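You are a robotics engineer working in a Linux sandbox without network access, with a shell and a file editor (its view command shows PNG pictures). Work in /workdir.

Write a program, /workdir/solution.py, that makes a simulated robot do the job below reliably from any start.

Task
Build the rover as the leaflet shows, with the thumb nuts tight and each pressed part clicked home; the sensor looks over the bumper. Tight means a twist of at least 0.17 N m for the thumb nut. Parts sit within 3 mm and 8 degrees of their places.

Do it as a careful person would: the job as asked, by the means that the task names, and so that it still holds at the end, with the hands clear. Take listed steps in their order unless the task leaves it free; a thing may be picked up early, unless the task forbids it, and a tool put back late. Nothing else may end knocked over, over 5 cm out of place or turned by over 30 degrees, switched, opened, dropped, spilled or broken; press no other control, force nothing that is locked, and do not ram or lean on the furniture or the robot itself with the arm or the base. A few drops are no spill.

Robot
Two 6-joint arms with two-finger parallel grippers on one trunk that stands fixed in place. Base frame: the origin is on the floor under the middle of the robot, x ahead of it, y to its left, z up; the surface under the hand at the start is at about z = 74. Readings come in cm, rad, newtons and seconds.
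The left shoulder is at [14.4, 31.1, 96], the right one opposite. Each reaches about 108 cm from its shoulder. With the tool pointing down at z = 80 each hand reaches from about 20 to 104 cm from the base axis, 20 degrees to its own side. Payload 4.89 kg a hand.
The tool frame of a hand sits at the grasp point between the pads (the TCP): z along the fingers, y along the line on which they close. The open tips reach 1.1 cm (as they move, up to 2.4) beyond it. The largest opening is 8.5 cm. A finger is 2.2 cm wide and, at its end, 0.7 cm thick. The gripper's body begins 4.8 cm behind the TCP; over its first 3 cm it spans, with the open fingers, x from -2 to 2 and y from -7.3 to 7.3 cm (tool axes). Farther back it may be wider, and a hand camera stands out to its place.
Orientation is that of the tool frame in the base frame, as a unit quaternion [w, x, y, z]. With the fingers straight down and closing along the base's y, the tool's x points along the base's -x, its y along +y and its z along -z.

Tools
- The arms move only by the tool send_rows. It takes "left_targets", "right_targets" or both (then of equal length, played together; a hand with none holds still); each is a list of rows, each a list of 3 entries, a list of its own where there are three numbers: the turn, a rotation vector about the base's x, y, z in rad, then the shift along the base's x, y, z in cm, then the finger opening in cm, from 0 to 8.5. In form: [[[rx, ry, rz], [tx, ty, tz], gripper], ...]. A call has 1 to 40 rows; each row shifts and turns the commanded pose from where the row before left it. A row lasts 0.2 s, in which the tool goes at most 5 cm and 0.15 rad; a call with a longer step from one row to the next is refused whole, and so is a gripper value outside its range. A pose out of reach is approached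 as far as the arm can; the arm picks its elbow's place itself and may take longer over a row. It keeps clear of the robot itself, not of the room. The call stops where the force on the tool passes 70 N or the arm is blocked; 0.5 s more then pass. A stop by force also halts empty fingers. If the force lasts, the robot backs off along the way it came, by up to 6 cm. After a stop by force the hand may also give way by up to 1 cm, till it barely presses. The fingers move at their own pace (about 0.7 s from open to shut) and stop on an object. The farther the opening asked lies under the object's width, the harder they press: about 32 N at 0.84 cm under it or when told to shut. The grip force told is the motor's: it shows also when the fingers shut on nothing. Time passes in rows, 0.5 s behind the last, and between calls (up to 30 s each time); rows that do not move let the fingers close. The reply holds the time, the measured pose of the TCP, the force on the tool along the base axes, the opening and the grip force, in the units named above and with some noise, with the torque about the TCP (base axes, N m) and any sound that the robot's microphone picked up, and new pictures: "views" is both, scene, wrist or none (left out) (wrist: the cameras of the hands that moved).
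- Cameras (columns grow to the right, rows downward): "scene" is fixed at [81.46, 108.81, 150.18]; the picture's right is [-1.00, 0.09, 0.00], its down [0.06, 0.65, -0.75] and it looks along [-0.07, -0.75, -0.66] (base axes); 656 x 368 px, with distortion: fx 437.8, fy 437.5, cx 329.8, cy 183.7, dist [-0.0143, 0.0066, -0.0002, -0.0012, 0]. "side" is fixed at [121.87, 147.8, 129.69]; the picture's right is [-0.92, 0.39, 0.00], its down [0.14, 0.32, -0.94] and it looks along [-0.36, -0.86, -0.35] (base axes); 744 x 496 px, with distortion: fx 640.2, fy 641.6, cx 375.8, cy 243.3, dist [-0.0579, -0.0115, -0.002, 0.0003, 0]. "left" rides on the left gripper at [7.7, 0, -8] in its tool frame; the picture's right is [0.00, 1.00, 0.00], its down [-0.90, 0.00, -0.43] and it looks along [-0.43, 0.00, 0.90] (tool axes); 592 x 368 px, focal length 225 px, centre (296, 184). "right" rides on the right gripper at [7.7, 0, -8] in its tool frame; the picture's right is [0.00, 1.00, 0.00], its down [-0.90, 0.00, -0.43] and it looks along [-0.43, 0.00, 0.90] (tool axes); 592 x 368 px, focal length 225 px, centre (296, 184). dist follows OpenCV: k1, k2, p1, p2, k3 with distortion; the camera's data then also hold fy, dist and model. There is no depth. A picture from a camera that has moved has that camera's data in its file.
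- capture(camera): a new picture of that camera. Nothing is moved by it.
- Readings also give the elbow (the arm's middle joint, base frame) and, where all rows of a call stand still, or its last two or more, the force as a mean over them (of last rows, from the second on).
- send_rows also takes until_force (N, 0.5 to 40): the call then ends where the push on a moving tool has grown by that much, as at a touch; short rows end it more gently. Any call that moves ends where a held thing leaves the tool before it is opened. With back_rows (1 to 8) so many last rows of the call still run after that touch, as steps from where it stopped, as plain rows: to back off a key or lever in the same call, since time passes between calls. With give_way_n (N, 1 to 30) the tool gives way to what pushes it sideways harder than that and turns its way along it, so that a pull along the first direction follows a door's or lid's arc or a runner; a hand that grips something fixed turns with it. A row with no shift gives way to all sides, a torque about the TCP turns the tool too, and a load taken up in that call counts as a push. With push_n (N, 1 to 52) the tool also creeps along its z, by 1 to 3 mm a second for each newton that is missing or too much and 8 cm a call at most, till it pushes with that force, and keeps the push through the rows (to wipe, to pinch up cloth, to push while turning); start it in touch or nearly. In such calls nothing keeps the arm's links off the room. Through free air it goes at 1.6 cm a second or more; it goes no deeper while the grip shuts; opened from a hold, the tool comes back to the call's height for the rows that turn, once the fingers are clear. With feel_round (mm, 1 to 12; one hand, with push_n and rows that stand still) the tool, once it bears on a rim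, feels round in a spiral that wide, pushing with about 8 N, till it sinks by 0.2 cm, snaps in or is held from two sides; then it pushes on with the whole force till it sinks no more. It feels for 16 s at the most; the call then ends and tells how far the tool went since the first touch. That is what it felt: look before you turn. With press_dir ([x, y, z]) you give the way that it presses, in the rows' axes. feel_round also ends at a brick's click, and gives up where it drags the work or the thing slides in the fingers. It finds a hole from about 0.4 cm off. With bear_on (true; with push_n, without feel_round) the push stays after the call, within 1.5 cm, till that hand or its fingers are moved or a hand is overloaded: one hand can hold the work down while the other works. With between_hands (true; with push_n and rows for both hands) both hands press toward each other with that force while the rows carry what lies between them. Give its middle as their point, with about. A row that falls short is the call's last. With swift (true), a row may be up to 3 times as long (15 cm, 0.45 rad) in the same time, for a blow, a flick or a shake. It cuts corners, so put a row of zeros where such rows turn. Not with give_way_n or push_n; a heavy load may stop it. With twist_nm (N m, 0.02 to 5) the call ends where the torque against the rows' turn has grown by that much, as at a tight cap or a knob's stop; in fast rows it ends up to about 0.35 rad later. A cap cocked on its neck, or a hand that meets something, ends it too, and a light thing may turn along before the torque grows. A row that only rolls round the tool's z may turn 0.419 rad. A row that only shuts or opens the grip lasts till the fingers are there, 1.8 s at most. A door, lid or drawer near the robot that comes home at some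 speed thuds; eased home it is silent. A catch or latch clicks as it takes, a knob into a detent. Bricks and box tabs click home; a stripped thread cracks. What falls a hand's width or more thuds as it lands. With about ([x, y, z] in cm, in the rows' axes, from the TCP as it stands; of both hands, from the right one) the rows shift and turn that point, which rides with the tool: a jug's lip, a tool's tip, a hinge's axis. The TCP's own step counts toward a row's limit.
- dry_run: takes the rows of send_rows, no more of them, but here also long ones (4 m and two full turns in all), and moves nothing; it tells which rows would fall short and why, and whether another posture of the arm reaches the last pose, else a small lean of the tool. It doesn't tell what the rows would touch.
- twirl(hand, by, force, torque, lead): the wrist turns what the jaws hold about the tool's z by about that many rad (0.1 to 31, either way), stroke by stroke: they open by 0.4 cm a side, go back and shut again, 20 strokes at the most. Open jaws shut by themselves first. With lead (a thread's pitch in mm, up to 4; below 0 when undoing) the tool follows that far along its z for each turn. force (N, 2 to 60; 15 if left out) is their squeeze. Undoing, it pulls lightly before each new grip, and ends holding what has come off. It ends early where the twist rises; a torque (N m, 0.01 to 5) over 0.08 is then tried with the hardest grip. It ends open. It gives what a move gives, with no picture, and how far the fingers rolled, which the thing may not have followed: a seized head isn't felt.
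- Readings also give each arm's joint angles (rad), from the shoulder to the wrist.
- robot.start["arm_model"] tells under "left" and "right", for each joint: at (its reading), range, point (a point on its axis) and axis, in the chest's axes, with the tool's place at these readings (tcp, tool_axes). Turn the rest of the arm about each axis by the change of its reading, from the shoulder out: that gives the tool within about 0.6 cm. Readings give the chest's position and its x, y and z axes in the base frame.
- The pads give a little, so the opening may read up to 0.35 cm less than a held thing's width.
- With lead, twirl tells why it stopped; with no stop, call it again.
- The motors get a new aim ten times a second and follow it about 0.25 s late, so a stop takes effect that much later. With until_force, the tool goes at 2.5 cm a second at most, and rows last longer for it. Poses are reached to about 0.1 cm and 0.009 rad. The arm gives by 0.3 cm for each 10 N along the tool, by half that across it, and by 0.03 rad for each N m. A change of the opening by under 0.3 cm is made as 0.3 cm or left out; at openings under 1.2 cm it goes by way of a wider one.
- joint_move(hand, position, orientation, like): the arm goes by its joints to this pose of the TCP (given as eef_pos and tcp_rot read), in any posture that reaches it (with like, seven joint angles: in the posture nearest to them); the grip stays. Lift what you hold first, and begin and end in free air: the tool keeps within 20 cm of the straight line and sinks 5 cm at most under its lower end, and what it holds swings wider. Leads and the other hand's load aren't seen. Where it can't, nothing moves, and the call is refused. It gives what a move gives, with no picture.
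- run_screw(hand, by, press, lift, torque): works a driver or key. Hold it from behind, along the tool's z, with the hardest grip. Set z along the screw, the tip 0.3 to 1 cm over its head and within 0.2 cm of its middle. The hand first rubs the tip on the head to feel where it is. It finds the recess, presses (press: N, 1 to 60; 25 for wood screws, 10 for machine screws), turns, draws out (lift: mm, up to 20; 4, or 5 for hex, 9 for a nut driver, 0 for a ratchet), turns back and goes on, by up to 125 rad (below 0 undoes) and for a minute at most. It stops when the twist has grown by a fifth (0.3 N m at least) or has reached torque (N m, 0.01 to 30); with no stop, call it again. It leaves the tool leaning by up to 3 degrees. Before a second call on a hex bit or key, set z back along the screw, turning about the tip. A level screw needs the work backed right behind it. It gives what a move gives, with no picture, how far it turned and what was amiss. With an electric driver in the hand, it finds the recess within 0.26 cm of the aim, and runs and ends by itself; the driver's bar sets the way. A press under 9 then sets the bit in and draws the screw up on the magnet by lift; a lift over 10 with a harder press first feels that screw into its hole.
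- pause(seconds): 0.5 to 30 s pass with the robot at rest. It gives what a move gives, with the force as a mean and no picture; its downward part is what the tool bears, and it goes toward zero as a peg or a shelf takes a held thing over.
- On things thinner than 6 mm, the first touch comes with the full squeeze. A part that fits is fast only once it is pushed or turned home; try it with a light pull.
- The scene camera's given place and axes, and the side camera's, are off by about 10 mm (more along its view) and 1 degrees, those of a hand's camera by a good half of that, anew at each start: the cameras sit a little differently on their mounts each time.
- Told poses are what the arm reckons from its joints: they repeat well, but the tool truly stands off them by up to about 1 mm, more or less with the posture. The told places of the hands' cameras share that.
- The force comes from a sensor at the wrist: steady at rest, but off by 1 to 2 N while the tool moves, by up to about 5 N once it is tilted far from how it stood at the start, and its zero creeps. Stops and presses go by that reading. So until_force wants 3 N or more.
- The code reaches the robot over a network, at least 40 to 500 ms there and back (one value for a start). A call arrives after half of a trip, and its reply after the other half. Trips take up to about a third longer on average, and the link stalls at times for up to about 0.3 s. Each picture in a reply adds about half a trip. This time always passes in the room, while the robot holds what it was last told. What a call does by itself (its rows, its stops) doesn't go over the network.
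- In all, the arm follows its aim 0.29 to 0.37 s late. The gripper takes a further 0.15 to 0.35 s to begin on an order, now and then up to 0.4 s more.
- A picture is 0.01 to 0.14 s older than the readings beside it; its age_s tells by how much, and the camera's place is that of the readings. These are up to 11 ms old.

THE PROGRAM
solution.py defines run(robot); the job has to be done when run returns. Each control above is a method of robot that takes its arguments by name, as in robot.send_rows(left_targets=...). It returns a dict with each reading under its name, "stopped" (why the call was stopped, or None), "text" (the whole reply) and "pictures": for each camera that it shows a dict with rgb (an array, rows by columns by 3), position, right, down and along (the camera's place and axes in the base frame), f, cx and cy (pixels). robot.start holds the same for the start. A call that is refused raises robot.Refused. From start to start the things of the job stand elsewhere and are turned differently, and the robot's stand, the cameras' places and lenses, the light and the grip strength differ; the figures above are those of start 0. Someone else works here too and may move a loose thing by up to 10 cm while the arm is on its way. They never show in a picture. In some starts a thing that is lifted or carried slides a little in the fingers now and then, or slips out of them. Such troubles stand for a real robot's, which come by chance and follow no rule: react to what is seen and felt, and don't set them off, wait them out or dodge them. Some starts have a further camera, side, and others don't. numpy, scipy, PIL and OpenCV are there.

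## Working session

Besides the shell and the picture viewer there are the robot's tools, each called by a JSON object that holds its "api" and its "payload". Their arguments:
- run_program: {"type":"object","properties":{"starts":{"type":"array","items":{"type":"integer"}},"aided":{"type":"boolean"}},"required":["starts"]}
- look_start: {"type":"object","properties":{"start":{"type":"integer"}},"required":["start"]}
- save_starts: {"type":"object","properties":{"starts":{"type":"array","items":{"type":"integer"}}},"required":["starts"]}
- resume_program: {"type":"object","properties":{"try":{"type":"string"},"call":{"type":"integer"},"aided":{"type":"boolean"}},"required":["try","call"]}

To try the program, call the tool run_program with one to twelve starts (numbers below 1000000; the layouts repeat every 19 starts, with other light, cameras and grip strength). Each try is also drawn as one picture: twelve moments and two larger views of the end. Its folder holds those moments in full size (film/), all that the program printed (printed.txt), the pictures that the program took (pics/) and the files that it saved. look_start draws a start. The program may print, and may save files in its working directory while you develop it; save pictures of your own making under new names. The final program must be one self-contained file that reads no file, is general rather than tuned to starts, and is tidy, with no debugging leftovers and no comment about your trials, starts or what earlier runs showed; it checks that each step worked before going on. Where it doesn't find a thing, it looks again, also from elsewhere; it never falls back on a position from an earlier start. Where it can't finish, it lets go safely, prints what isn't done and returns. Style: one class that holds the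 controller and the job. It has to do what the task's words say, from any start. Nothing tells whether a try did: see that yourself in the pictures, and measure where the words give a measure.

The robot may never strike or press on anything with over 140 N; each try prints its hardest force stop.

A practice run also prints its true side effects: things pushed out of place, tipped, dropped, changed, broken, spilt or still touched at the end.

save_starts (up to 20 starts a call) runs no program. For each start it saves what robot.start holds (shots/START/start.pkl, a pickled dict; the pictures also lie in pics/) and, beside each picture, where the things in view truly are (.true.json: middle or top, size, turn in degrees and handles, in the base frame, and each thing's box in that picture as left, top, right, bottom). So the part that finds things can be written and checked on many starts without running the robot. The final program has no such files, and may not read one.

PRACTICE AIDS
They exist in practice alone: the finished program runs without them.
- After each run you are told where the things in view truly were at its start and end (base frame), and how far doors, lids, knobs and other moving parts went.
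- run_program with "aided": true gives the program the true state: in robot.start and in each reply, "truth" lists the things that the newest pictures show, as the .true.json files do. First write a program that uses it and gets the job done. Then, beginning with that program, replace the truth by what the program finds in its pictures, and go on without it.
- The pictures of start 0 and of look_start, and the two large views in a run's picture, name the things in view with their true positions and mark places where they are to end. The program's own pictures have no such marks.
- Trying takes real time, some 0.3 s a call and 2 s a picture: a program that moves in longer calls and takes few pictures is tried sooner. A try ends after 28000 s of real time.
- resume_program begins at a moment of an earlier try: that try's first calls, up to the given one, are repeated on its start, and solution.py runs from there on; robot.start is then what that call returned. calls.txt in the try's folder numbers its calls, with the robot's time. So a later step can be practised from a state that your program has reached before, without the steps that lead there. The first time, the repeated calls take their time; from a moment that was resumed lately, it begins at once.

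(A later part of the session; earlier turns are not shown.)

```bash
cd /workdir && cat src/c_vision.py
```

```text
# ------------------------------------------------------------------------------------ pictures

LENS = frame((7.7, 0, -8))
LENS[:3, :3] = np.array([[0, 1, 0], [-0.9018, 0, -0.4322], [-0.4322, 0, 0.9018]]).T
TABLE_RGB = np.array([115, 152, 195])
# Each colour with its ranges of hue (degrees), saturation and brightness.
COLOUR_RANGES = (
    (BLUE, (198, 228), (0.27, 0.8), (0.27, 9)), (BLACK, (0, 360), (-1, 9), (-1, 0.33)),
    (GREY, (0, 360), (-1, 0.23), (0.33, 9)), (PAPER, (0, 360), (-1, 0.23), (0.33, 9)),
    (YELLOW, (40, 70), (0.45, 9), (0.3, 9)), (ORANGE, (9, 37), (0.42, 9), (0.25, 9)),
    (RED, (342, 368), (0.4, 9), (0.18, 9)), (GREEN, (120, 167), (0.35, 9), (0.17, 9)),
    (TEAL, (167, 196), (0.4, 9), (0.17, 9)), (PURPLE, (243, 285), (0.3, 9), (0.22, 9)),
    (WOOD, (25, 52), (0.22, 0.7), (0.22, 9)), (BRASS, (35, 110), (0.2, 9), (0.18, 9)),
    (BRASS, (0, 360), (-1, 0.25), (0.93, 9)))


def tints_of(rgb):
    """For each pixel and colour, how well they agree, from 0 to 255."""
    def band(offset, limits, softness):
        return np.uint8(255 * np.clip(0.5 + (np.ptp(limits) / 2 - abs(offset)) / softness, 0, 1))

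    level = np.arange(256) / 255
    hue, saturation, value = cv2.split(cv2.cvtColor(np.uint8(np.minimum(rgb / 1.3, 255)), cv2.COLOR_RGB2HSV_FULL))
    tints = np.zeros((PAPER + 1,) + hue.shape, np.uint8)
    for colour, hues, saturations, values in COLOUR_RANGES:
        any_hue = np.ptp(hues) == 360
        tints[colour] = np.maximum(tints[colour], np.minimum.reduce([
            cv2.LUT(hue, band(wrap(360 * level - np.mean(hues), 360) * (not any_hue), hues, 8)),
            cv2.LUT(saturation, band(level - np.mean(saturations), saturations, 0.16)),
            cv2.LUT(value, band(1.3 * level - np.mean(values), values, 0.14))]))
    return tints


def balanced(rgb):
    """The picture scaled so that the table top has its usual colour."""
    hue, saturation, value = cv2.split(cv2.cvtColor(rgb[::4, ::4], cv2.COLOR_RGB2HSV))
    table = (hue > 95) & (hue < 118) & (saturation > 50) & (value > 70)
    gain = TABLE_RGB / np.median(rgb[::4, ::4][table], axis=0) if table.sum() > 200 else 1
    return (rgb * gain).astype(np.float32)


def make_view(picture, mount, gap):
    """A hand camera's picture; mount corrects its told frame."""
    told = frame(picture['position'])
    axes = np.array([picture['right'], picture['down'], picture['along']], float).T
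    told[:3, :3] = Rotation.from_matrix(axes).as_matrix()
    rgb = balanced(np.ascontiguousarray(picture['rgb']))
    tool = told @ inverse(LENS)
    return Record(told=told, tool=tool, pose=told @ mount, focal=float(picture['f']), size=np.array(rgb.shape[1::-1]),
                  centre=np.array([picture['cx'], picture['cy']]) - 0.5, rgb=rgb, tints=tints_of(rgb),
                  opponent=rgb @ np.array([[.3, .5, -.17], [.59, -.42, -.33], [.11, -.08, .5]], np.float32),
                  fingers=Record(kind='fingers', shape=finger_shape(round(gap, 1)), pose=tool))


def project(view, points):
    seen = apply(inverse(view.pose), points)
    return seen[..., :2] / np.maximum(seen[..., 2:], 0.1) * view.focal + view.centre


def rays_of(view, pixels):
    rays = np.c_[(pixels - view.centre) / view.focal, np.ones(len(pixels))]
    return (rays / np.linalg.norm(rays, axis=1, keepdims=True)) @ view.pose[:3, :3].T


def at_height(view, pixels, z):
    rays, eye = rays_of(view, pixels), view.pose[:3, 3]
    return eye + rays * (z - eye[2]) / np.minimum(rays[:, 2:], -1e-3)


def within(view, pixels, margin):
    return ((pixels > margin) & (pixels < view.size - 1 - margin)).all(-1)


def trace(view, pixels, things):
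    """What the rays of the pixels meet first: its distance, index, solid, colour and normal."""
    rays, eye, n = rays_of(view, pixels), view.pose[:3, 3], len(pixels)
    met = Record(depth=np.full(n, np.inf), index=np.full(n, -1), solid=np.full(n, -1),
                 colour=np.full(n, BLUE), normal=np.zeros((n, 3)))
    for k, thing in enumerate(things):
        shape, axes = thing.shape, thing.pose[:3, :3]
        toward = apply(thing.pose, shape.middle) - eye
        near = np.flatnonzero(toward @ toward - (rays @ toward) ** 2 < shape.radius ** 2)
        if len(near):
            depth, solid, plane = cast(shape, (eye - thing.pose[:3, 3]) @ axes, rays[near] @ axes)
            hit = depth < met.depth[near]
            near, solid = near[hit], solid[hit]
            met.depth[near], met.index[near], met.solid[near] = depth[hit], k, solid
            met.colour[near], met.normal[near] = shape.colours[solid], shape.planes[plane[hit], :3] @ axes.T
    return met


def tint(view, colours, pixels):
    """How well (0 to 1) the pixels agree with the colours."""
    u, v = np.moveaxis(np.clip(np.rint(pixels), 0, view.size - 1).astype(int), -1, 0)
    return view.tints[colours, v, u] / 255


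# ------------------------------------------------------------------------------------ fitting by edges

def expected_edges(view, thing, others):
    """Points on the edges of the thing that the view should show, with their normals."""
    shape = thing.shape
    eye = apply(inverse(thing.pose), view.pose[:3, 3])
    facing = (shape.planes[:, :3] @ eye > shape.planes[:, 3])[shape.faces]
    rim = facing[:, 0] != facing[:, 1]
    edge = np.flatnonzero(rim | (facing.all(1) & shape.sharp))
    ends = project(view, apply(thing.pose, shape.ends[edge]))
    length = np.linalg.norm(ends[:, 1] - ends[:, 0], axis=1) + 1e-6
    run = np.cumsum(np.minimum(length, 700))
    marks = np.arange(0, run[-1], 2.5)
    k = np.searchsorted(run, marks)
    edge, share = edge[k], (run[k] - marks) / np.minimum(length[k], 700)
    points = apply(thing.pose, shape.ends[edge, 1] + share[:, None] * (shape.ends[edge, 0] - shape.ends[edge, 1]))
    pixels = project(view, points)
    normal = (ends[k, 1] - ends[k, 0])[:, ::-1] * [1, -1] / length[k, None]
    middle = project(view, apply(thing.pose, shape.middles[shape.owner[edge]]))
    normal *= np.where(((pixels - middle) * normal).sum(1) < 0, -1, 1)[:, None]
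    things = [thing, view.fingers] + [other for other in others if other is not thing]
    inner, outer = (trace(view, pixels + 0.6 * s * normal, things) for s in SIDES)
    inner_own, outer_own = ((met.index == 0) & (met.solid == shape.owner[edge]) for met in (inner, outer))
    behind = outer.depth > np.linalg.norm(points - view.pose[:3, 3], axis=1) - 0.15
    alike = inner.colour == outer.colour
    keep = (within(view, pixels, 4) & inner_own & np.where(rim[edge], behind, outer_own)
            & ~(alike & ((inner.normal * outer.normal).sum(1) > 0.6)))
    return Record(view=view, points=points[keep], pixels=pixels[keep], normal=normal[keep],
                  inner=inner.colour[keep], outer=outer.colour[keep], trust=np.where(alike[keep], 0.35, 1.0))


def search_edges(edges, reach):
    """Rate each half pixel along the normals as the place of the edge."""
    steps = np.arange(-reach - 2, reach + 2.1, 0.5)
    normal = edges.normal[:, None]
    line = edges.pixels[:, None] + steps[:, None] * normal
    profile = sum(cv2.remap(edges.view.opponent, (line + k * normal[..., ::-1] * [1, -1]).astype(np.float32), None,
                            cv2.INTER_LINEAR, borderMode=cv2.BORDER_REPLICATE) for k in (-1, 0, 1)) / 6
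    step = np.linalg.norm(profile[:, 3:-1] + profile[:, 4:] - profile[:, 1:-3] - profile[:, :-4], axis=2)
    before, here, after = step[:, :-2], step[:, 1:-1], step[:, 2:]
    peak = (here > before) & (here >= after)
    strongest = cv2.dilate(here, np.ones((1, 11), np.uint8))
    line = line[:, 3:-3]
    colours = ((0.25 + 0.75 * tint(edges.view, edges.inner[:, None], line - 2 * normal))
               * (0.5 + 0.5 * tint(edges.view, edges.outer[:, None], line + 2 * normal)))
    edges.place = steps[3:-3] + peak * 0.25 * (after - before) / np.maximum(2 * here - before - after, 1e-3)
    edges.score = peak * colours * here ** 2 / (here ** 2 + 12 ** 2) * (here / (strongest + 1e-3)) ** 0.7


def edge_gradient(edges, origin):
    """Shift of the points along their normals for a step of the frame origin and of the camera."""
    view = edges.view
    seen = apply(inverse(view.pose), edges.points)
    slant = (edges.normal * seen[:, :2]).sum(1) / seen[:, 2]
    by_camera = np.c_[edges.normal, -slant] * view.focal / seen[:, 2:]
    by_thing = by_camera @ view.pose[:3, :3].T @ origin[:3, :3]
    return np.c_[by_thing, np.cross(apply(inverse(origin), edges.points), by_thing),
                 -by_camera, -np.cross(seen, by_camera)]


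def gather_edges(thing, views, others, origin, blur):
    """The edge candidates of a thing in all views, or None where it doesn't show."""
    found = [expected_edges(view, thing, others) for view in views if in_sight(view, thing)]
    found = [edges for edges in found if len(edges.points)]
    if not found:
        return None
    for edges in found:
        search_edges(edges, max(2, round(2.5 * blur)))
        edges.gradient = edge_gradient(edges, origin)
    return Record(**{name: np.concatenate([getattr(edges, name) for edges in found])
                     for name in ('place', 'score', 'trust', 'gradient')})


def fit(things, views, others, freedom, blurs=(3, 1.5, 0.8), axes=None, calibrate=False):
    """Move the things till their edges lie on those in the views, and note each one's support.

    freedom tells how far they may be off along and about the axes (the base's if left out),
    blurs how far in pixels in each round. With calibrate the camera's mount is fitted too.
    """
    origins = [frame(apply(thing.pose, thing.shape.middle)) if axes is None else axes for thing in things]
    stiffness = (np.r_[np.tile(freedom, len(things)), calibrate * np.repeat([0.7, 0.02], 3)] + 1e-6) ** -2
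    total = np.zeros(len(stiffness))
    for blur in blurs:
        gathered = [gather_edges(thing, views, others, origin, blur) for thing, origin in zip(things, origins)]
        step = np.zeros(len(stiffness))
        for _ in range(5):
            matrix, pull = np.diag(stiffness), -stiffness * (total + step)
            for k, (thing, edges) in enumerate(zip(things, gathered)):
                thing.support = 0.0
                if edges is not None:
                    own = np.r_[6 * k:6 * k + 6, -6:0]
                    gaps = edges.place - (edges.gradient @ step[own])[:, None]
                    weights = edges.score * np.exp(-0.5 * (gaps / blur) ** 2)
                    best = np.arange(len(gaps)), weights.argmax(1)
                    weighted = edges.gradient.T * (weights[best] * edges.trust)
                    matrix[np.ix_(own, own)] += weighted @ edges.gradient
                    pull[own] += weighted @ gaps[best]
                    thing.support = np.average(weights[best], weights=edges.trust)
            step += np.linalg.solve(matrix, pull)
        total += step
        steps = [frame(*twist) for twist in step.reshape(-1, 2, 3)]
        for k, thing in enumerate(things):
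            thing.pose = origins[k] @ steps[k] @ inverse(origins[k]) @ thing.pose
            origins[k] = origins[k] @ steps[k]
        for view in views if calibrate else ():
            view.pose = view.pose @ steps[-1]


# ------------------------------------------------------------------------------------ finding by colours

# For each kind: its most telling colour, and that colour's height and area.
SIGNS = {
    'chassis': (BLACK, 2.0, 45), 'deck': (PURPLE, 2.0, 170), 'full rack': (WOOD, 0.6, 60), 'bumper': (RED, 1.5, 30),
    'battery': (GREEN, 1.5, 18), 'controller': (GREY, 1.5, 22), 'sensor': (TEAL, 1.8, 10), 'motor': (YELLOW, 1.5, 7),
    'beacon': (ORANGE, 2.3, 5), 'clip': (ORANGE, 2.5, 10), 'antenna': (BLACK, 3.5, 4), 'nut': (BRASS, 0.9, 5),
    'spacer': (GREY, 2.0, 5), 'wheel': (BLACK, 2.8, 16)}
ON_TABLE = np.array([1, 1, 0, 0, 0, 0.3])
ANYHOW = np.array([1, 1, 1, 0.3, 0.3, 0.3])
LIKELY = 0.48


def pixel_box(view, thing, margin=0):
    pixels = project(view, apply(thing.pose, thing.shape.corners))
    return (np.clip(pixels.min(0) - margin, 0, view.size - 1).astype(int),
            np.clip(pixels.max(0) + margin, 0, view.size - 1).astype(int))


def in_sight(view, thing):
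    low, high = pixel_box(view, thing)
    return (high > low).all() and apply(inverse(view.pose) @ thing.pose, thing.shape.middle)[2] > 2


def covered(view, things):
    """Mask of the pixels that these things take up, with a small margin."""
    mask = np.zeros(view.size[::-1], np.uint8)
    for thing in things:
        for rings in thing.shape.rings:
            points = apply(thing.pose, rings.reshape(-1, 3))
            ahead = apply(inverse(view.pose), points)[:, 2] > 0.5
            if ahead.sum() > 2:
                cv2.fillConvexPoly(mask, cv2.convexHull(np.int32(project(view, points[ahead]))), 1)
    return cv2.dilate(mask, np.ones((5, 5), np.uint8)) > 0


def template(view, thing):
    """Points on the thing as the view should show it, with colour and weight, and points around it."""
    corners = project(view, apply(thing.pose, thing.shape.corners))
    step = max(1.0, np.sqrt(np.prod(np.ptp(corners, axis=0))) / 26)
    low, high = corners.min(0) - 3 * step, corners.max(0) + 3 * step
    grid = np.stack(np.meshgrid(*[np.arange(a, b, max(step, (b - a) / 80)) for a, b in zip(low, high)]), -1)
    pixels = grid.reshape(-1, 2)
    met = trace(view, pixels, [thing])
    inside = met.index == 0
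    mask = np.uint8(inside.reshape(grid.shape[:2]))
    around = (cv2.dilate(mask, np.ones((5, 5), np.uint8)) > cv2.dilate(mask, cv2.getStructuringElement(
        cv2.MORPH_CROSS, (3, 3)))).ravel()
    depth = np.where(inside, met.depth, np.median(met.depth[inside]) if inside.any() else 1)
    points = view.pose[:3, 3] + rays_of(view, pixels) * depth[:, None]
    colours = met.colour[inside]
    weights = np.bincount(colours)[colours] ** -0.5
    return Record(points=points[inside], colours=colours, weights=weights / max(weights.sum(), 1e-6),
                  around=points[around])


def showing(view, hidden, pixels):
    u, v = np.moveaxis(np.clip(pixels, 0, view.size - 1).astype(int), -1, 0)
    return within(view, pixels, 0) & ~hidden[v, u]


def likeness(view, hidden, pattern, shifts):
    """How much each shift of a template looks like it (at best 1), and the share of it that shows."""
    inside, around = (project(view, points + shifts[:, None]) for points in (pattern.points, pattern.around))
    weights, free = showing(view, hidden, inside) * pattern.weights, showing(view, hidden, around)
    agreement = (tint(view, pattern.colours, inside) * weights).sum(1) + 0.45 * (1 - weights.sum(1))
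    clutter = np.where(free, 1 - tint(view, BLUE, around), 0.3).sum(1) / max(len(pattern.around), 1)
    return agreement - 0.6 * clutter, weights.sum(1)


def on_table(view, hidden, place, radius):
    """Whether enough table top shows around the place."""
    ring = [[*place[:2], TABLE_HEIGHT] + radius * along(a) for a in np.arange(16) * TURN / 16]
    pixels = project(view, ring)
    shown = showing(view, hidden, pixels)
    return tint(view, BLUE, pixels[shown]).sum() > 0.4 * max(shown.sum(), 4)


def square(reach, steps):
    return np.array(list(product(*[np.linspace(-reach, reach, steps)] * 2, [0])))


def colour_patches(view, hidden, colour, height, area):
    """Where, at a height, lie the patches of a colour that could cover about this area (cm2)."""
    mask = np.uint8((cv2.blur(view.tints[colour], (3, 3)) > 140) & ~hidden)
    _, _, stats, middles = cv2.connectedComponentsWithStats(mask)
    places = at_height(view, middles[1:], TABLE_HEIGHT + height)
    away = np.linalg.norm(places - view.pose[:3, 3], axis=1)
    share = stats[1:, cv2.CC_STAT_AREA] * (away / view.focal) ** 2 / area
    return places[(away < 65) & (share > 0.15) & (share < 12)]


def best_match(view, hidden, guesses, reach, steps=7):
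    """The guess that, shifted within reach, looks most like the view."""
    shifts = square(reach, steps)
    for thing in guesses:
        scores, _ = likeness(view, hidden, template(view, thing), shifts)
        thing.pose, thing.likeness = shifted(thing.pose, shifts[scores.argmax()]), scores.max()
    return max(guesses, key=lambda thing: thing.likeness)


def spun(thing, angles):
    """Copies of the thing, turned by these angles about the upright line through its centre."""
    return [placed(thing, upright(*centre_of(thing), a) @ frame(-centre_of(thing)) @ thing.pose) for a in angles]


def rate(thing, views, masks, reach=0.25):
    """The thing's likeness over all views, the nearer ones counting more."""
    shifts = square(reach, 3)
    total = weights = 0.0
    for view, hidden in zip(views, masks):
        if in_sight(view, thing):
            scores, shown = likeness(view, hidden, template(view, thing), shifts)
            weight = (shown[4] * 30 / distance(view.pose, thing.pose)) ** 2
            total, weights = total + weight * scores.max(), weights + weight
    return total / (weights + 0.03)


def match_near(view, hidden, kind, place, known):
    """The best fits of a thing that stands near the place: one for each way round."""
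    shape, period = SHAPES[kind], YAW_PERIODS[kind]
    foot = TABLE_HEIGHT + DECK_RISER * (kind == 'deck') - shape.corners[0, 2]
    guess = make_thing(kind, frame([*(place - shape.middle)[:2], foot]))
    rough = best_match(view, hidden, spun(guess, np.arange(0, max(period, 0.1), TURN / 20)), 0.55 * shape.radius)
    for half_turn in np.arange(0, max(period, 0.1), np.pi) if rough.likeness > 0.25 else ():
        angles = half_turn + (np.linspace(-0.16, 0.16, 5) if period else np.zeros(1))
        thing = make_thing(kind, best_match(view, hidden, spun(rough, angles), 0.15 * shape.radius).pose)
        fit([thing], [view], known, ON_TABLE)
        yield thing


def find(kind, views, known):
    """Upright things of a kind that the views show beside the known ones, the likeliest first."""
    radius, found = SHAPES[kind].radius, []
    masks = [covered(view, known + [view.fingers]) for view in views]
    for view, hidden in zip(views, masks):
        for place in colour_patches(view, hidden, *SIGNS[kind]):
            settled = any(np.linalg.norm(place - centre_of(f)) < 0.7 * radius and f.likeness > 0.65 for f in found)
            if settled or not on_table(view, hidden, place, radius + 1):
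                continue
            for thing in match_near(view, hidden, kind, place, known):
                thing.likeness = 0.6 * rate(thing, views, masks) + 0.5 * thing.support
                found.append(thing)
    kept = []
    for thing in sorted(found, key=lambda f: -f.likeness):
        if all(np.linalg.norm(centre_of(other) - centre_of(thing)) > max(0.8 * radius, 1.5) for other in kept):
            kept.append(thing)
    return kept


def find_leaflet(views, known, near):
    """The leaflet, facing the robot: paper above a straight foot with table before and beside it."""
    widths, heights = np.linspace(-19.5, 19.5, 9), (2, 5, 8)
    face = [(x, 0.55 * z, z) for x, z in product(widths, heights)]
    table = [(x, -1.5, 0) for x in widths] + [(22.5 * s, 0.55 * z, z) for s, z in product(SIDES, heights)]
    colours = np.repeat([PAPER, BLUE], [len(face), len(table)])
    weights = np.repeat([1, 2], [len(face), len(table)])
    masks = [covered(view, known + [view.fingers]) for view in views]
    pose = upright(*near[:2], TABLE_HEIGHT, heading(near) - TURN / 4)
    for shifts, angles in ((square(40, 41), np.linspace(-1.5, 1.5, 25)), (square(3, 9), np.linspace(-0.15, 0.15, 9))):
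        scores = np.zeros((len(angles), len(shifts)))
        for (k, angle), (view, hidden) in product(enumerate(angles), zip(views, masks)):
            pixels = project(view, apply(pose @ frame(turn=angle * Z), face + table) + shifts[:, None])
            scores[k] += ((tint(view, colours, pixels) - 0.6) * showing(view, hidden, pixels)) @ weights
        k, n = np.unravel_index(scores.argmax(), scores.shape)
        pose = shifted(pose @ frame(turn=angles[k] * Z), shifts[n])
    leaflet = make_thing('leaflet', pose)
    fit([leaflet], views, known, 2 * ON_TABLE, (8, 4, 2))
    return leaflet


# ------------------------------------------------------------------------------------ finding strays

def rendered(view, things, step):
    """What the fingers (index 0) and the things put into each block of step x step pixels."""
    grid = np.stack(np.meshgrid(*[np.arange(0, size, step) + (step - 1) / 2 for size in view.size]), -1)
    met = trace(view, grid.reshape(-1, 2), [view.fingers] + things)
    return Record(pixels=grid, **{name: getattr(met, name).reshape(grid.shape[:2])
                                  for name in ('depth', 'index', 'colour')})


def vanished(view, things):
    """The things in whose places the view shows too much bare table."""
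    met = rendered(view, things, 3)
    bare = tint(view, BLUE, met.pixels)
    cores = [cv2.erode(np.uint8(met.index == k + 1), np.ones((3, 3), np.uint8)) > 0 for k in range(len(things))]
    return [thing for thing, core in zip(things, cores) if core.sum() > 8 and bare[core].mean() > 0.45]


def against(view, known):
    """The view with the known things counted as table top, and with their distance at each pixel."""
    met = rendered(view, known, 2)
    depth, colours, fingers = (cv2.resize(np.float32(layer), view.size, interpolation=cv2.INTER_NEAREST)
                               for layer in (np.minimum(met.depth, 999), met.colour, met.index == 0))
    depth[cv2.dilate(fingers, np.ones((9, 9), np.uint8)) > 0] = 0
    tints = view.tints.copy()
    for colour in range(len(tints)):
        expected = cv2.dilate(np.uint8(colours == colour), np.ones((7, 7), np.uint8))
        tints[BLUE] = np.maximum(tints[BLUE], view.tints[colour] * expected)
    tints[:, depth == 0] = 0
    return Record(**{**vars(view), 'tints': tints, 'depth': depth})


def stray_places(kind, views, near):
    """The likeliest points at which the views agree on a patch of this kind's colour that nothing explains."""
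    colour, _, area = SIGNS[kind]
    points = (square(18, 61)[:, None] + np.outer(np.arange(0.7, 9, 0.5), Z)).reshape(-1, 3) + [*near[:2], TABLE_HEIGHT]
    votes = []
    for view in views:
        size = 0.35 * np.sqrt(area) * view.focal / np.linalg.norm(view.pose[:3, 3] - near)
        stray = cv2.GaussianBlur(np.float32(np.minimum(view.tints[colour], 255 - view.tints[BLUE])), (0, 0), size)
        pixels = project(view, points)
        u, v = np.clip(np.rint(pixels), 0, view.size - 1).astype(int).T
        votes.append(stray[v, u] * within(view, pixels, 0))
    votes = np.sort(votes, axis=0)
    score = (votes.sum(0) - 0.6 * votes[-1]) * (votes[-2] > 20)
    for _ in range(3):
        if score.any():
            place = points[score.argmax()]
            score[np.linalg.norm((points - place) * [1, 1, 0.4], axis=1) < SHAPES[kind].radius + 1] = 0
            yield place


def lying_at(kind, place):
    """The part in all sorts of attitudes, with its telling colour at the place."""
    shape = SHAPES[kind]
    heart = np.average(shape.middles, axis=0, weights=(shape.colours == SIGNS[kind][0]) * shape.radii ** 2)
    spins = np.arange(4 if YAW_PERIODS[kind] else 1) * TURN / 4
    tilts = [(0, 0), (np.pi, 0), *product(np.radians([45, 90, 135]), spins)]
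    return [make_thing(kind, frame(place, yaw * Z) @ frame(turn=tilt * X) @ frame(turn=spin * Z) @ frame(-heart))
            for yaw, (tilt, spin) in product(np.arange(20) * TURN / 20, tilts)]


def settle(thing, views, known):
    """Fit a thing that may lie anyhow, and make it upright or grounded where it nearly is."""
    fit([thing], views, known, ANYHOW, (6, 3, 1.5, 0.8))
    thing.pose = righted(thing.kind, thing.pose, Z)
    if thing.pose[2, 2] > 0.99:
        thing.pose = levelled(thing)
    if above_table(thing) < 0.3:
        thing.pose = grounded(thing)
    fit([thing], views, known, ON_TABLE, (1.5, 0.8))


def find_stray(kind, views, known, near):
    """The likeliest pose near a point of a part that may have toppled or lie on something; or None."""
    def masks_at(point):
        return [view.depth < np.linalg.norm(view.pose[:3, 3] - point) - 0.3 * SHAPES[kind].radius for view in plain]

    plain = [against(view, known) for view in views]
    found = find(kind, views, known)[:2]
    for place in stray_places(kind, plain, near):
        masks = masks_at(place)
        found += sorted(lying_at(kind, place), key=lambda guess: -rate(guess, plain, masks, 0.4))[:10]
    for thing in found:
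        settle(thing, views, known)
        looks = rate(thing, plain, masks_at(centre_of(thing)))
        thing.likeness = 0.6 * looks + 0.5 * thing.support + 0.02 * (thing.pose[2, 2] > 0.99)
    return max((thing for thing in found if thing.likeness > LIKELY), key=lambda thing: thing.likeness, default=None)
```

```bash
cd /workdir && cat src/d_arm.py
```

```text
# ------------------------------------------------------------------------------------ the arms

SHOULDERS = {'left': np.array([6.0, 42.0, 96.0]), 'right': np.array([6.0, -42.0, 96.0])}
UPPER_ARM, FOREARM, WRIST_OFFSET, WRIST_LINK, TOOL_LENGTH = 42.5, 39.2, 13.4, 10.0, 24.2
ARM_RADIUS = 6.0


def posture(hand, tool):
    """The arm at this tool pose: reach to spare, roll and bend of the wrist, and points along it."""
    mirror = np.array([1, 1 if hand == 'left' else -1, 1])
    wrist = (apply(tool, -TOOL_LENGTH * Z) - SHOULDERS[hand]) * mirror
    plane = frame(turn=(heading(wrist) + np.arcsin(WRIST_OFFSET / max(np.hypot(*wrist[:2]), 20))) * Z)[:3, :3]
    wrist, axes = wrist @ plane, plane.T @ (tool[:3, :3] * np.outer(mirror, mirror))
    link = unit([-axes[2, 2], 0, axes[0, 2]])
    knee = (wrist - WRIST_LINK * link) * [1, 0, 1]
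    stretch = np.linalg.norm(knee)
    bend = np.arccos(min(1, (stretch ** 2 + UPPER_ARM ** 2 - FOREARM ** 2) / (2 * stretch * UPPER_ARM)))
    elbow = UPPER_ARM * apply(frame(turn=-bend * Y), knee / stretch)
    chain = np.array([elbow, knee, wrist - WRIST_LINK * link, wrist, wrist + 9 * axes[:, 2]])
    return Record(spare=UPPER_ARM + FOREARM - stretch, askew=abs(axes[1, 2]),
                  roll=np.arctan2(link @ axes[:, 1], -link @ axes[:, 0]) * mirror[1],
                  chain=chain @ plane.T * mirror + SHOULDERS[hand])


def reachable(hand, tool, spare=0.8):
    arm = posture(hand, tool)
    return spare < arm.spare < 60 and abs(arm.roll) < 2.9 and arm.askew < 0.9


@lru_cache(maxsize=None)
def gripper_shape(gap):
    """The fingers as they are, and the body and the camera with a margin."""
    return make_shape(*finger_solids(gap), block(BLACK, 2.1, 4.1, (-9.5, -4.8)),
                      turned(BLACK, [(-16, 4.4), (-8.5, 4.4)], sides=10),
                      block(BLACK, (-6.2, 10.8), 2.8, (-12.5, -7.2)))


@lru_cache(maxsize=None)
def surface(kind):
    """Points all over the surface of a kind of thing."""
    shape = SHAPES[kind]
    spacing = max(0.35, shape.radius / 22)
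    points = []
    for rings in shape.rings:
        rings = np.array([rings[0] * 0 + rings[0].mean(0), *rings, rings[-1] * 0 + rings[-1].mean(0)])
        for a, b, c, d in zip(*[r.reshape(-1, 3) for side in (rings[:-1], rings[1:])
                                for r in (side, np.roll(side, 1, axis=1))]):
            u, v = (np.linspace(0, 1, 2 + int(np.linalg.norm(sides, axis=1).max() / spacing))
                    for sides in ([a - b, c - d], [a - c, b - d]))
            near, far = a + np.outer(u, b - a), c + np.outer(u, d - c)
            points.append((near + v[:, None, None] * (far - near)).reshape(-1, 3))
    points = np.vstack(points)
    return points[np.unique(np.rint(points / (0.6 * spacing)), axis=0, return_index=True)[1]]


def cloud_of(things):
    return np.vstack([np.zeros((0, 3))] + [apply(thing.pose, surface(thing.kind)) for thing in things])


def clearance(hand, tool, gap, cloud, enough=1.0):
    """The room that gripper and arm keep from the table and the points, up to what is enough."""
    gripper = Record(shape=gripper_shape(round(gap, 1)), pose=tool)
    chain = posture(hand, tool).chain
    room = min(room_around(gripper, cloud, enough), chain[:, 2].min() - ARM_RADIUS - TABLE_HEIGHT,
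               above_table(gripper) + 0.75 * (above_table(gripper) > 0.2))
    high = cloud[cloud[:, 2] > chain[:, 2].min() - ARM_RADIUS - enough]
    for a, b in zip(chain, chain[1:]) if len(high) else ():
        share = np.clip((high - a) @ (b - a) / ((b - a) @ (b - a)), 0, 1)
        room = min(room, np.linalg.norm(high - a - np.outer(share, b - a), axis=1).min() - ARM_RADIUS)
    return room


def route(hand, start, goal, stride):
    """Poses from start to goal, a row apart; the tool rolls the way that the wrist allows."""
    swing = turn_between(start[:3, 2], goal[:3, 2])
    roll = turn_of(inverse(frame(turn=swing) @ start) @ goal)[2]
    allowed = posture(hand, goal).roll - posture(hand, start).roll
    roll = allowed + wrap(roll - allowed)
    count = int(np.ceil(max(distance(start, goal) / stride, np.hypot(np.linalg.norm(swing), roll) / 0.145, 1)))
    poses = []
    for share in np.arange(1, count + 1) / count:
        poses.append(frame(turn=share * swing) @ start @ frame(turn=share * roll * Z))
        poses[-1][:3, 3] = (1 - share) * start[:3, 3] + share * goal[:3, 3]
    return poses


def drawn_in(hand, tool, spare):
    """The tool moved toward the shoulder till the arm has this much reach to spare."""
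    return shifted(tool, min(posture(hand, tool).spare - spare, 0) * along(outward(hand, tool[:3, 3])))


def pointing(yaw, lean=0.0):
    """The tool pointing down, but leaning toward yaw, with the camera on the far side from that."""
    return frame(turn=yaw * Z) @ frame(turn=(np.pi - lean) * Y)


def backed(tool, way):
    """The tool drawn back along its fingers."""
    return tool @ frame(-way * Z)


def vantage(point, away, yaw, lean):
    """The tool pose from which the camera sees the point, clear of the fingers, from so far away."""
    tool = pointing(yaw, lean)
    return shifted(tool, point - apply(tool @ LENS, away * unit([0, -0.15, 1])))


def outward(hand, point):
    return heading(point - SHOULDERS[hand])


# ------------------------------------------------------------------------------------ grips

def pinch(width, middle, turns, seating=None, bites=(1.2, 0.9, 0.6, 0.3)):
    """Two faces to hold a part by: across its y axis, turned by any one of the turns.

    A bite is how far the finger tips go past the middle. The seating one is for putting the
    part in its place; a pinch without it only serves to carry the part.
    """
    return Record(width=width, frames=[frame(middle, turn) for turn in turns], seating=seating, bites=bites)


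# How far the tool can lean near the table: with the camera uppermost, and with it underneath.
LEANS = (-1.05, 0.7)
ACROSS, ENDWISE = [0 * Z], [TURN / 4 * Z]
ALL_ROUND = np.outer(np.radians(range(0, 180, 15)), Z)
PINCHES = {
    'motor': [pinch(2.4, (0.45, 0, 1.5), ACROSS, 0.3), pinch(2.4, (-1.7, 0, 1.0), ACROSS),
              pinch(6.75, (0, 0, 1.2), ENDWISE, bites=(0.7, 0.4))],
    'clip': [pinch(4.2, (0, 0, 2.3), ACROSS, 0.4), *[pinch(1.8, (0, 1.3 * s, 2.4), ENDWISE) for s in SIDES]],
    'wheel': [pinch(5.6, (0, 0, 0), ACROSS, 0.9),
              *[pinch(5.6, (0.4 * s, 0, 0), np.outer(np.radians(range(-90, 90, 5)), X), bites=(0.8, 0.4, 0.2))
                for s in SIDES],
              pinch(1.8, (0, 0, 0), ENDWISE, bites=(0.3, -0.4, -1.0, -1.5, -2.0))],
    'bumper': [pinch(2.2, (0, 0, 1.2), ACROSS, 0.7), *[pinch(2.2, (2.5 * s, 0, 1.2), ACROSS) for s in SIDES]],
    'battery': [pinch(7.0, (0, 0, 1.4), ENDWISE, 0.35), *[pinch(3.4, (x, 0, 1.3), ACROSS) for x in (0, -1.3, 1.3)]],
    'spacer': [pinch(1.6, (0, 0, 2.4), ALL_ROUND, 0.4)],
    'deck': [pinch(1.2, (0, 0.3, 0.95), ACROSS, 0.4)],
    'nut': [pinch(2.5, (0, 0, 0.6), ALL_ROUND, 0.35)],
    'sensor': [pinch(4.2, (0, 0, 1.9), ENDWISE, 0.4), pinch(2.1, (0, -0.25, 1.8), ACROSS)],
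    'controller': [pinch(4.8, (0, 0, 1.1), ACROSS, 0.6), pinch(5.6, (0, 0, 1.1), ENDWISE, 0.6)],
    'antenna': [pinch(1.45, (0, 0, 2.0), ALL_ROUND, 0.8)],
    'beacon': [pinch(2.2, (0, 0, 1.2), ALL_ROUND, 0.8), pinch(2.2, (0, 0, 1.8), ALL_ROUND)],
}


def grips_of(faces, base, bite, pitch=0.0, aside=0.0):
    """Tool poses, in the part's frame, that take a pinch at a pitch about its axis, either way round."""
    pose = base @ frame(turn=(np.pi + pitch) * Y) @ frame((aside, 0, bite - finger_tip(faces.width)))
    return [Record(pose=pose @ frame(turn=side * Z), width=faces.width,
                   opening=min(faces.width + 1.3, 8.5), release=min(faces.width + 0.7, 8.5)) for side in (0, np.pi)]


def lean_of(tool):
    return float(np.arccos(np.clip(-tool[2, 2], -1, 1)))


def grip_cost(tool, gap, cloud, least):
    """How awkward it is to come down into this pose; inf where it can't be done."""
    if not all(reachable('left', backed(tool, way), 0.2) for way in (0, 4)):
        return np.inf
    arm = posture('left', tool)
    room = min(clearance('left', backed(tool, way), gap, cloud) for way in (0, 1.5, 3.5))
    return 2 * (1 - room) + 0.1 * arm.roll ** 2 + 0.6 * max(1.5 - arm.spare, 0) if room > least else np.inf


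def seating_grips(part, target, cloud):
    """The best grip to pick the part up by, and the same as it is to be at the target; or None."""
    options = []
    alike = YAW_PERIODS[part.kind] < TURN
    for faces in PINCHES[part.kind]:
        if faces.seating and part.pose[2, 2] > 0.98:
            grips = [grip for base in faces.frames for grip in grips_of(faces, base, faces.seating)]
            picks = [grip_cost(part.pose @ grip.pose, grip.opening, cloud, 0.3) for grip in grips]
            places = [grip_cost(target @ grip.pose, grip.release, cloud, 0.05) for grip in grips]
            options += [(picks[i] + places[k], grips[i], grips[k])
                        for i, k in product(range(len(grips)), repeat=2) if alike or i == k]
    cost, pick, place = min(options, key=lambda option: option[0], default=(np.inf, None, None))
    return (pick, place) if cost < np.inf else None


def landing(kind, in_hand):
    """The tool's lean that sets a held part down most nearly upright, and the tilt that is left."""
    x, _, z = righted(kind, in_hand, -Z)[:3, 2]
    lean = np.arctan2(-x, -z)
    return np.clip(lean, *LEANS), abs(lean - np.clip(lean, *LEANS))


def carrying_grip(part, cloud):
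    """A grip, leaning as little as may be, to pick the part up by and set it down upright; or None."""
    options = []
    for rank, faces in enumerate(PINCHES[part.kind]):
        for base, pitch in product(faces.frames, np.radians(range(-180, 180, 5))):
            tool = part.pose @ base @ frame(turn=(np.pi + pitch) * Y)
            lean = lean_of(tool)
            if lean < 1.1 and posture('left', backed(tool, finger_tip(faces.width) - min(faces.bites))).spare > -0.3:
                options += [(2 * lean + 0.8 * (1.2 - bite) + 0.6 * abs(aside) + 0.3 * min(rank, 1),
                             (faces, base, bite, pitch, aside))
                            for bite, aside in product(faces.bites, (0, -0.6, 0.6) if lean > 0.4 else (0,))]
    best = (np.inf, None)
    for cost, choice in sorted(options, key=lambda option: option[0]):
        if cost >= best[0]:
            break
        for grip in grips_of(*choice):
            tool = part.pose @ grip.pose
            if reachable('left', tool, 0.2) and above_table(Record(shape=gripper_shape(grip.width), pose=tool)) > 0.2:
                total = cost + 8 * landing(part.kind, inverse(grip.pose))[1]
                total += grip_cost(tool, grip.opening, cloud, 0.2) if total < best[0] else 0
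                best = min(best, (total, grip), key=lambda option: option[0])
    return best[1]
```

```bash
cd /workdir && sed -n 1,330p src/f_job.py
```

```text
# ------------------------------------------------------------------------------------ the job

def make_step(kind, base, place, entry, pressed=False):
    """A part's place on its base, and how far from there it is still free."""
    return Record(kind=kind, base=base, place=place, entry=entry, pressed=pressed, part=None, fast=False)


def leaflet_steps():
    return [
        *[make_step('motor', 'chassis', upright(3.975 * s, 0, 1.65, np.pi * (s < 0)), 1.3) for s in SIDES],
        *[make_step('clip', 'chassis', upright(4.5 * s, 0, 1.5), 1.3, True) for s in SIDES],
        *[make_step('wheel', 'chassis', upright(7.1 * s, 0, 2.85, np.pi * (s < 0)), 1.2, True) for s in SIDES[::-1]],
        make_step('bumper', 'chassis', upright(0, -7.5, 1.5), 1.2, True),
        make_step('battery', 'chassis', upright(0, 4.71, 1.5), 0.8),
        *[make_step('spacer', 'chassis', upright(x, y, 1.5), 5.45) for x, y in STUDS],
        make_step('deck', 'chassis', upright(0, DECK_Y, 5.1), 1.85),
        *[make_step('nut', 'chassis', upright(x, y, 5.5), 1.45) for x, y in STUDS],
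        make_step('sensor', 'deck', upright(0, -6.5, 0.4), 0.85, True),
        make_step('controller', 'deck', upright(0, 0.3, 0.4), 1.1, True),
        make_step('beacon', 'deck', upright(-4.2, 5.7, 0.4), 0.95, True),
        make_step('antenna', 'deck', upright(4.2, 5.7, 0.4), 0.95, True)]


KIT = {'deck': 1, 'full rack': 1, 'bumper': 1, 'battery': 1, 'controller': 1, 'sensor': 1, 'motor': 2,
       'beacon': 1, 'clip': 2, 'antenna': 1, 'nut': 3, 'spacer': 3}
# Reach and bearing of the left hand for views of the whole table, as seen from its shoulder.
OVERVIEWS = ((74, 0.0), (57, -0.5), (78, -0.3), (62, 0.25), (52, -0.85), (42, -0.3))
# Heights at which the hand may travel (0 for straight on), and the reach that it then keeps to spare.
DETOURS = ((0, 0), (85, 2), (89, 3), (95, 5), (95, 15), (105, 12), (108, 25))
THREAD_PITCH_MM, THREAD_LENGTH, TIGHT_NM, FIRST_ROLL = 0.8, 0.48, 0.23, -1.3
# How far a pose may be off, along and about the axes.
STEADY = np.array([0.03, 0.03, 0, 0, 0, 0.003])
IN_PLACE = np.array([0.2, 0.2, 0.2, 0.03, 0.03, 0.03])
IN_HAND = np.array([0.03, 0.05, 0.5, 0.01, 0.02, 0.01])
ATTEMPTS = 5


class RoverBuilder:
    """Moves the arms, keeps track of the things on the table, and works through the leaflet.

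    Whatever goes wrong raises a RuntimeError, upon which the step in hand is tried again.
    """

    def __init__(self, robot):
        self.robot = robot
        self.readings = dict(robot.start)
        self.aim = {hand: self.tool(hand) for hand in SHOULDERS}
        self.opening = {hand: min(self.gap(hand), 8.5) for hand in SHOULDERS}
        self.mount = np.eye(4)
        self.things = []
        self.rover = []
        self.overviews = []
        self.held = None
        self.steps = leaflet_steps()
        self.step = self.steps[0]

    # -------------------------------------------------------------------------------- moving

    def call(self, control, **arguments):
        try:
            reply = getattr(self.robot, control)(**arguments)
        except self.robot.Refused as refusal:
            raise RuntimeError(f'the robot refused a call: {refusal}') from refusal
        self.readings.update(reply)
        if 'snap' in str(reply.get('heard')) and self.step.pressed:
            self.step.fast = True
        return reply

    def tool(self, hand='left'):
        w, x, y, z = self.readings[f'{hand}_tcp_rot']
        return frame(self.readings[f'{hand}_eef_pos'], Rotation.from_quat([x, y, z, w]).as_rotvec())

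    def gap(self, hand='left'):
        return self.readings[f'{hand}_finger_gap']

    def move(self, goal, hand='left', stride=4.5, **options):
        """Go straight to the goal; gives the reason if the arm stopped on the way."""
        poses = [self.aim[hand]] + route(hand, self.aim[hand], goal, stride)
        rows = [[turn_of(b @ inverse(a)).tolist(), (b - a)[:3, 3].tolist(), float(self.opening[hand])]
                for a, b in zip(poses, poses[1:])]
        for first in range(0, len(rows), 40):
            stopped = self.call('send_rows', **{f'{hand}_targets': rows[first:first + 40]}, **options)['stopped']
            if stopped:
                break
        self.aim[hand] = self.tool(hand) if stopped else goal
        self.check_load()
        return stopped

    def go(self, goal, hand='left', stride=4.5, **options):
        """A move that has to get through."""
        stopped = self.move(goal, hand, stride, **options)
        if stopped:
            raise RuntimeError(f'the {hand} hand was stopped: {stopped}')
        if distance(self.tool(hand), goal) > 0.15:
            self.aim[hand] = self.tool(hand)

    def check_load(self):
        if self.held and self.gap() < self.held.width - 0.6:
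            part, self.held = self.held, None
            part.pose, part.lost = self.tool() @ part.in_hand, True
            raise RuntimeError(f'the {part.kind} slipped out of the fingers')

    def push(self, force, rows=5, **options):
        """Press along the fingers for a moment; a push of 1 N takes the load off again."""
        still = [[[0, 0, 0], [0, 0, 0], float(self.opening['left'])]] * rows
        self.call('send_rows', left_targets=still, push_n=force, **options)
        self.aim['left'] = self.tool()
        self.check_load()

    def set_fingers(self, opening):
        self.opening['left'] = opening
        self.move(self.aim['left'])

    def obstacles(self, *but):
        return cloud_of([thing for thing in self.things if not thing.lost and not among(thing, (self.held, *but))])

    def room(self, tool, cloud, enough=1.2):
        """The room that the left hand and its load would have at this pose."""
        room = clearance('left', tool, max(self.gap(), self.opening['left']), cloud, enough)
        if self.held:
            load = placed(self.held, tool @ self.held.in_hand)
            room = min(room, room_around(load, cloud, enough), above_table(load))
        return room

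    def way_to(self, goal):
        """Corners of a free way to the goal, or None."""
        start, cloud = self.aim['left'], self.obstacles()
        least = min(self.room(end, cloud) for end in (start, goal)) - 0.1
        for height, spare in DETOURS[2:] if any(thing.lost for thing in self.things) else DETOURS:
            corners = [drawn_in('left', shifted(end, max(height - end[2, 3], 0) * Z), spare)
                       for end in (start, goal) if height] + [goal]
            poses = [pose for a, b in zip([start] + corners, corners) for pose in route('left', a, b, 1.5)]
            if all(reachable('left', pose, 0.1) and self.room(pose, cloud) > least for pose in poses):
                return corners
        return None

    def travel(self, goal):
        """Go to the goal by a free way, more gently with a part in hand."""
        corners = self.way_to(goal)
        if corners is None:
            raise RuntimeError('the hand has no free way')
        for corner in corners:
            if not np.allclose(corner, self.aim['left'], atol=0.01):
                self.go(corner, stride=2.5 if self.held else 4.5)

    # -------------------------------------------------------------------------------- looking

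    def look(self):
        """A view from where the hand is; loose things that are gone from it are noted as lost."""
        picture = self.call('capture', camera='left')['pictures']['left']
        view = make_view(picture, self.mount, self.gap())
        if self.held:
            self.held.pose = view.tool @ self.held.in_hand
        for thing in vanished(view, self.things):
            thing.lost |= thing.kind in PINCHES and not among(thing, self.rover + [self.step.part])
        return view

    def look_at(self, point, away, turn=0.0, lean=0.0):
        """A view of the point from the first free place near the wanted one, or None."""
        cloud = self.obstacles()
        for farther, more, aside in product((0, 4, 10), (0, 0.3, 0.6), (0, -0.4, 0.4)):
            tool = vantage(point, away + farther, outward('left', point) + turn + aside, lean + more)
            if reachable('left', tool) and self.room(tool, cloud, enough=2.5) > 2 and self.way_to(tool):
                self.travel(tool)
                return self.look()
        return None

    def overview(self, reach, bearing):
        self.travel(shifted(pointing(bearing - 0.4), SHOULDERS['left'] + reach * along(bearing) + 11 * Z))
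        return self.look()

    def all_of(self, kind):
        return [thing for thing in self.things if thing.kind == kind]

    def others(self, thing):
        return [other for other in self.things if other is not thing and not other.lost]

    def calibrate(self, views, blurs):
        """Fit the place of the camera on the hand together with all things known."""
        fit(self.things, views, self.things, ON_TABLE, blurs, calibrate=True)
        self.mount = inverse(views[0].told) @ views[0].pose

    def take_stock(self, kind, count, views):
        """Find so many things of a kind, taking further views of the table while some are missing."""
        while True:
            found = [thing for thing in find(kind, views, self.things) if thing.likeness > LIKELY]
            if len(found) >= count:
                self.things += found[:count]
                return
            if len(self.overviews) == len(OVERVIEWS):
                raise RuntimeError(f'no {kind} was found')
            self.overviews.append(self.overview(*OVERVIEWS[len(self.overviews)]))
            views.append(self.overviews[-1])

    def survey(self):
        """Park the right hand, and find everything on the table."""
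        self.go(shifted(pointing(0.0), SHOULDERS['right'] + [36, 2, 12]), 'right')
        self.set_fingers(8.5)
        self.overviews = [self.overview(*place) for place in OVERVIEWS[:2]]
        views = list(self.overviews)
        self.take_stock('chassis', 1, views)
        self.rover = self.things[:1]
        centre = apply(self.rover[0].pose, 1.5 * Z)
        self.things.append(find_leaflet(views, self.things, centre))
        for turn, lean in ((-1.6, 0.2), (-0.2, -0.15), (0.3, 0.5), (1.8, 0.2)):
            views += filter(None, [self.look_at(centre, 21, turn, lean)])
        self.calibrate(views, (10, 6, 3, 2))
        for kind, count in KIT.items():
            self.take_stock(kind, count, views)
            if kind == 'bumper':
                self.calibrate(views, (4, 2, 1))
        rack = self.all_of('full rack')[0]
        rack.kind, rack.shape = 'rack', SHAPES['rack']
        self.things += [make_thing('wheel', rack.pose @ frame(slot)) for slot in RACK_SLOTS]
        views += filter(None, [self.look_at(centre_of(rack), 22, turn, 0.3) for turn in (-0.7, 0.5)])
        for wheel in self.all_of('wheel'):
            self.face_cap(wheel, views[-2:])
        self.calibrate(views, (3, 2, 1, 0.8))
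        self.things.append(make_thing('riser', shifted(self.all_of('deck')[0].pose, -DECK_RISER * Z)))
        self.overviews = [against(view, self.things) for view in self.overviews]

    def face_cap(self, wheel, views):
        """Settle which way round a wheel stands."""
        ways = spun(wheel, (0, np.pi))
        fit(ways, views, self.others(wheel), ON_TABLE)
        masks = [covered(view, [view.fingers]) for view in views]
        wheel.pose = max(ways, key=lambda way: rate(way, views, masks)).pose

    def shows(self, part, view):
        """Whether the view shows the part about where it should be; if so, its pose is refined."""
        trial = placed(part, part.pose)
        turns = YAW_PERIODS[part.kind] > 0 or part.pose[2, 2] < 0.99
        fit([trial], [view], self.others(part), ON_TABLE * [1, 1, 1, 1, 1, turns], (5, 2.5, 1.2, 0.8))
        if trial.support > 0.3:
            part.pose = trial.pose
        return trial.support > 0.3

    def places_to_search(self, part):
        """Where a lost part was last, and then wherever a view of the table shows a stray patch of its colour."""
        searched = [centre_of(part) * [1, 1, 0] + (TABLE_HEIGHT + 1) * Z]
        yield searched[0]
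        for where in OVERVIEWS:
            view = against(self.overview(*where), self.others(part))
            hidden = view.tints[BLUE] > 128
            for place in colour_patches(view, hidden, *SIGNS[part.kind]):
                if (all(np.linalg.norm(place - other) > 12 for other in searched)
                        and on_table(view, view.depth == 0, place, part.shape.radius + 1)):
                    searched.append(place)
                    yield place

    def find_lost(self):
        """Search for each part that isn't where it was, from three sides at each likely place."""
        for part in [thing for thing in self.things if thing.lost]:
            for place in self.places_to_search(part):
                views = list(filter(None, [self.look_at(place, 25, *side) for side in ((-1.3, 0), (0, 0), (1.3, 0))]))
                found = find_stray(part.kind, views, self.others(part), place) if len(views) > 1 else None
                if found:
                    part.pose, part.lost = found.pose, False
                    break
            else:
                raise RuntimeError(f'the {part.kind} was not found again')

    def track_rover(self, view, freedom=STEADY, search=False):
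        """Refit the rover, as far as it is built, as one body; False if the view doesn't show it."""
        body = joined(self.rover)
        others = [thing for thing in self.things if not among(thing, self.rover) and not thing.lost]
        if search:
            hidden = covered(view, others + [view.fingers])
            body = best_match(view, hidden, spun(body, np.arange(36) * TURN / 36), 12, 25)
        fit([body], [view], others, freedom, (3, 1.5, 0.8) if freedom is STEADY else (8, 4, 2, 1, 0.8))
        if body.support < 0.3:
            return False
        change = body.pose @ inverse(self.rover[0].pose)
        for part in self.rover:
            part.pose = change @ part.pose
        return True

    def locate_rover(self):
        """Take a good look at the rover, which may have shifted."""
        for turn in (0, 1.2, -1.2):
            view = self.look_at(apply(self.rover[0].pose, 3 * Z), 25, turn)
            if view and (self.track_rover(view, ON_TABLE) or self.track_rover(view, ON_TABLE, search=True)):
                return
        raise RuntimeError('the rover was not found again')

    def measure_load(self, view):
        """Refit the held part in the fingers."""
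        fit([self.held], [view], self.others(self.held), IN_HAND, (5, 2.5, 1.2, 0.8), axes=view.tool)
        self.held.in_hand = inverse(view.tool) @ self.held.pose

    def sits(self, step, allowed=0.3):
        """Whether the part is seen in its place, give or take so much."""
        for turn in (None, 0.8, -0.8):
            view = self.look() if turn is None else self.look_at(self.target(step)[:3, 3], 20, turn)
            if view and self.track_rover(view, ON_TABLE):
                trial = placed(step.part, self.target(step))
                freedom = IN_PLACE * [1, 1, 1, 1, 1, YAW_PERIODS[step.kind] > 0]
                fit([trial], [view], self.others(step.part), freedom)
                off = inverse(self.target(step)) @ trial.pose
                if trial.support > 0.25 and distance(off, np.eye(4)) < allowed and np.linalg.norm(turn_of(off)) < 0.1:
                    step.part.pose, step.part.lost = trial.pose if step.kind == 'deck' else self.target(step), False
                    return True
        return False

    # -------------------------------------------------------------------------------- handling

    def pick(self, part, grip):
        """Take the part up by this grip; False if it or another thing has turned out to be elsewhere."""
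        planned = part.pose
        self.opening['left'] = grip.opening
        self.travel(backed(planned @ grip.pose, 4.5))
        part.lost = not self.shows(part, self.look())
        off = inverse(planned) @ part.pose
        if (any(thing.lost for thing in self.things) or distance(off, np.eye(4)) > 0.6
                or np.linalg.norm(turn_of(off)) > 0.15):
            return False
        tool = part.pose @ grip.pose
        self.go(backed(tool, 3.5))
        part.lost = True
        self.go(tool, stride=0.5, until_force=8)
        self.set_fingers(max(grip.width - 1.2, 0))
        if abs(self.gap() - grip.width + 0.1) > 0.4:
            raise RuntimeError(f'the fingers missed the {part.kind}')
        self.held, part.grip, part.width, part.lost = part, grip, self.gap(), False
        part.in_hand = inverse(self.tool()) @ part.pose
        part.in_hand[1, 3] = inverse(grip.pose)[1, 3]
        lift = 6 if part.kind != 'deck' and above_table(part) > 1.2 else 3
        self.go(shifted(tool, lift * Z), stride=1.0)
        return True
```

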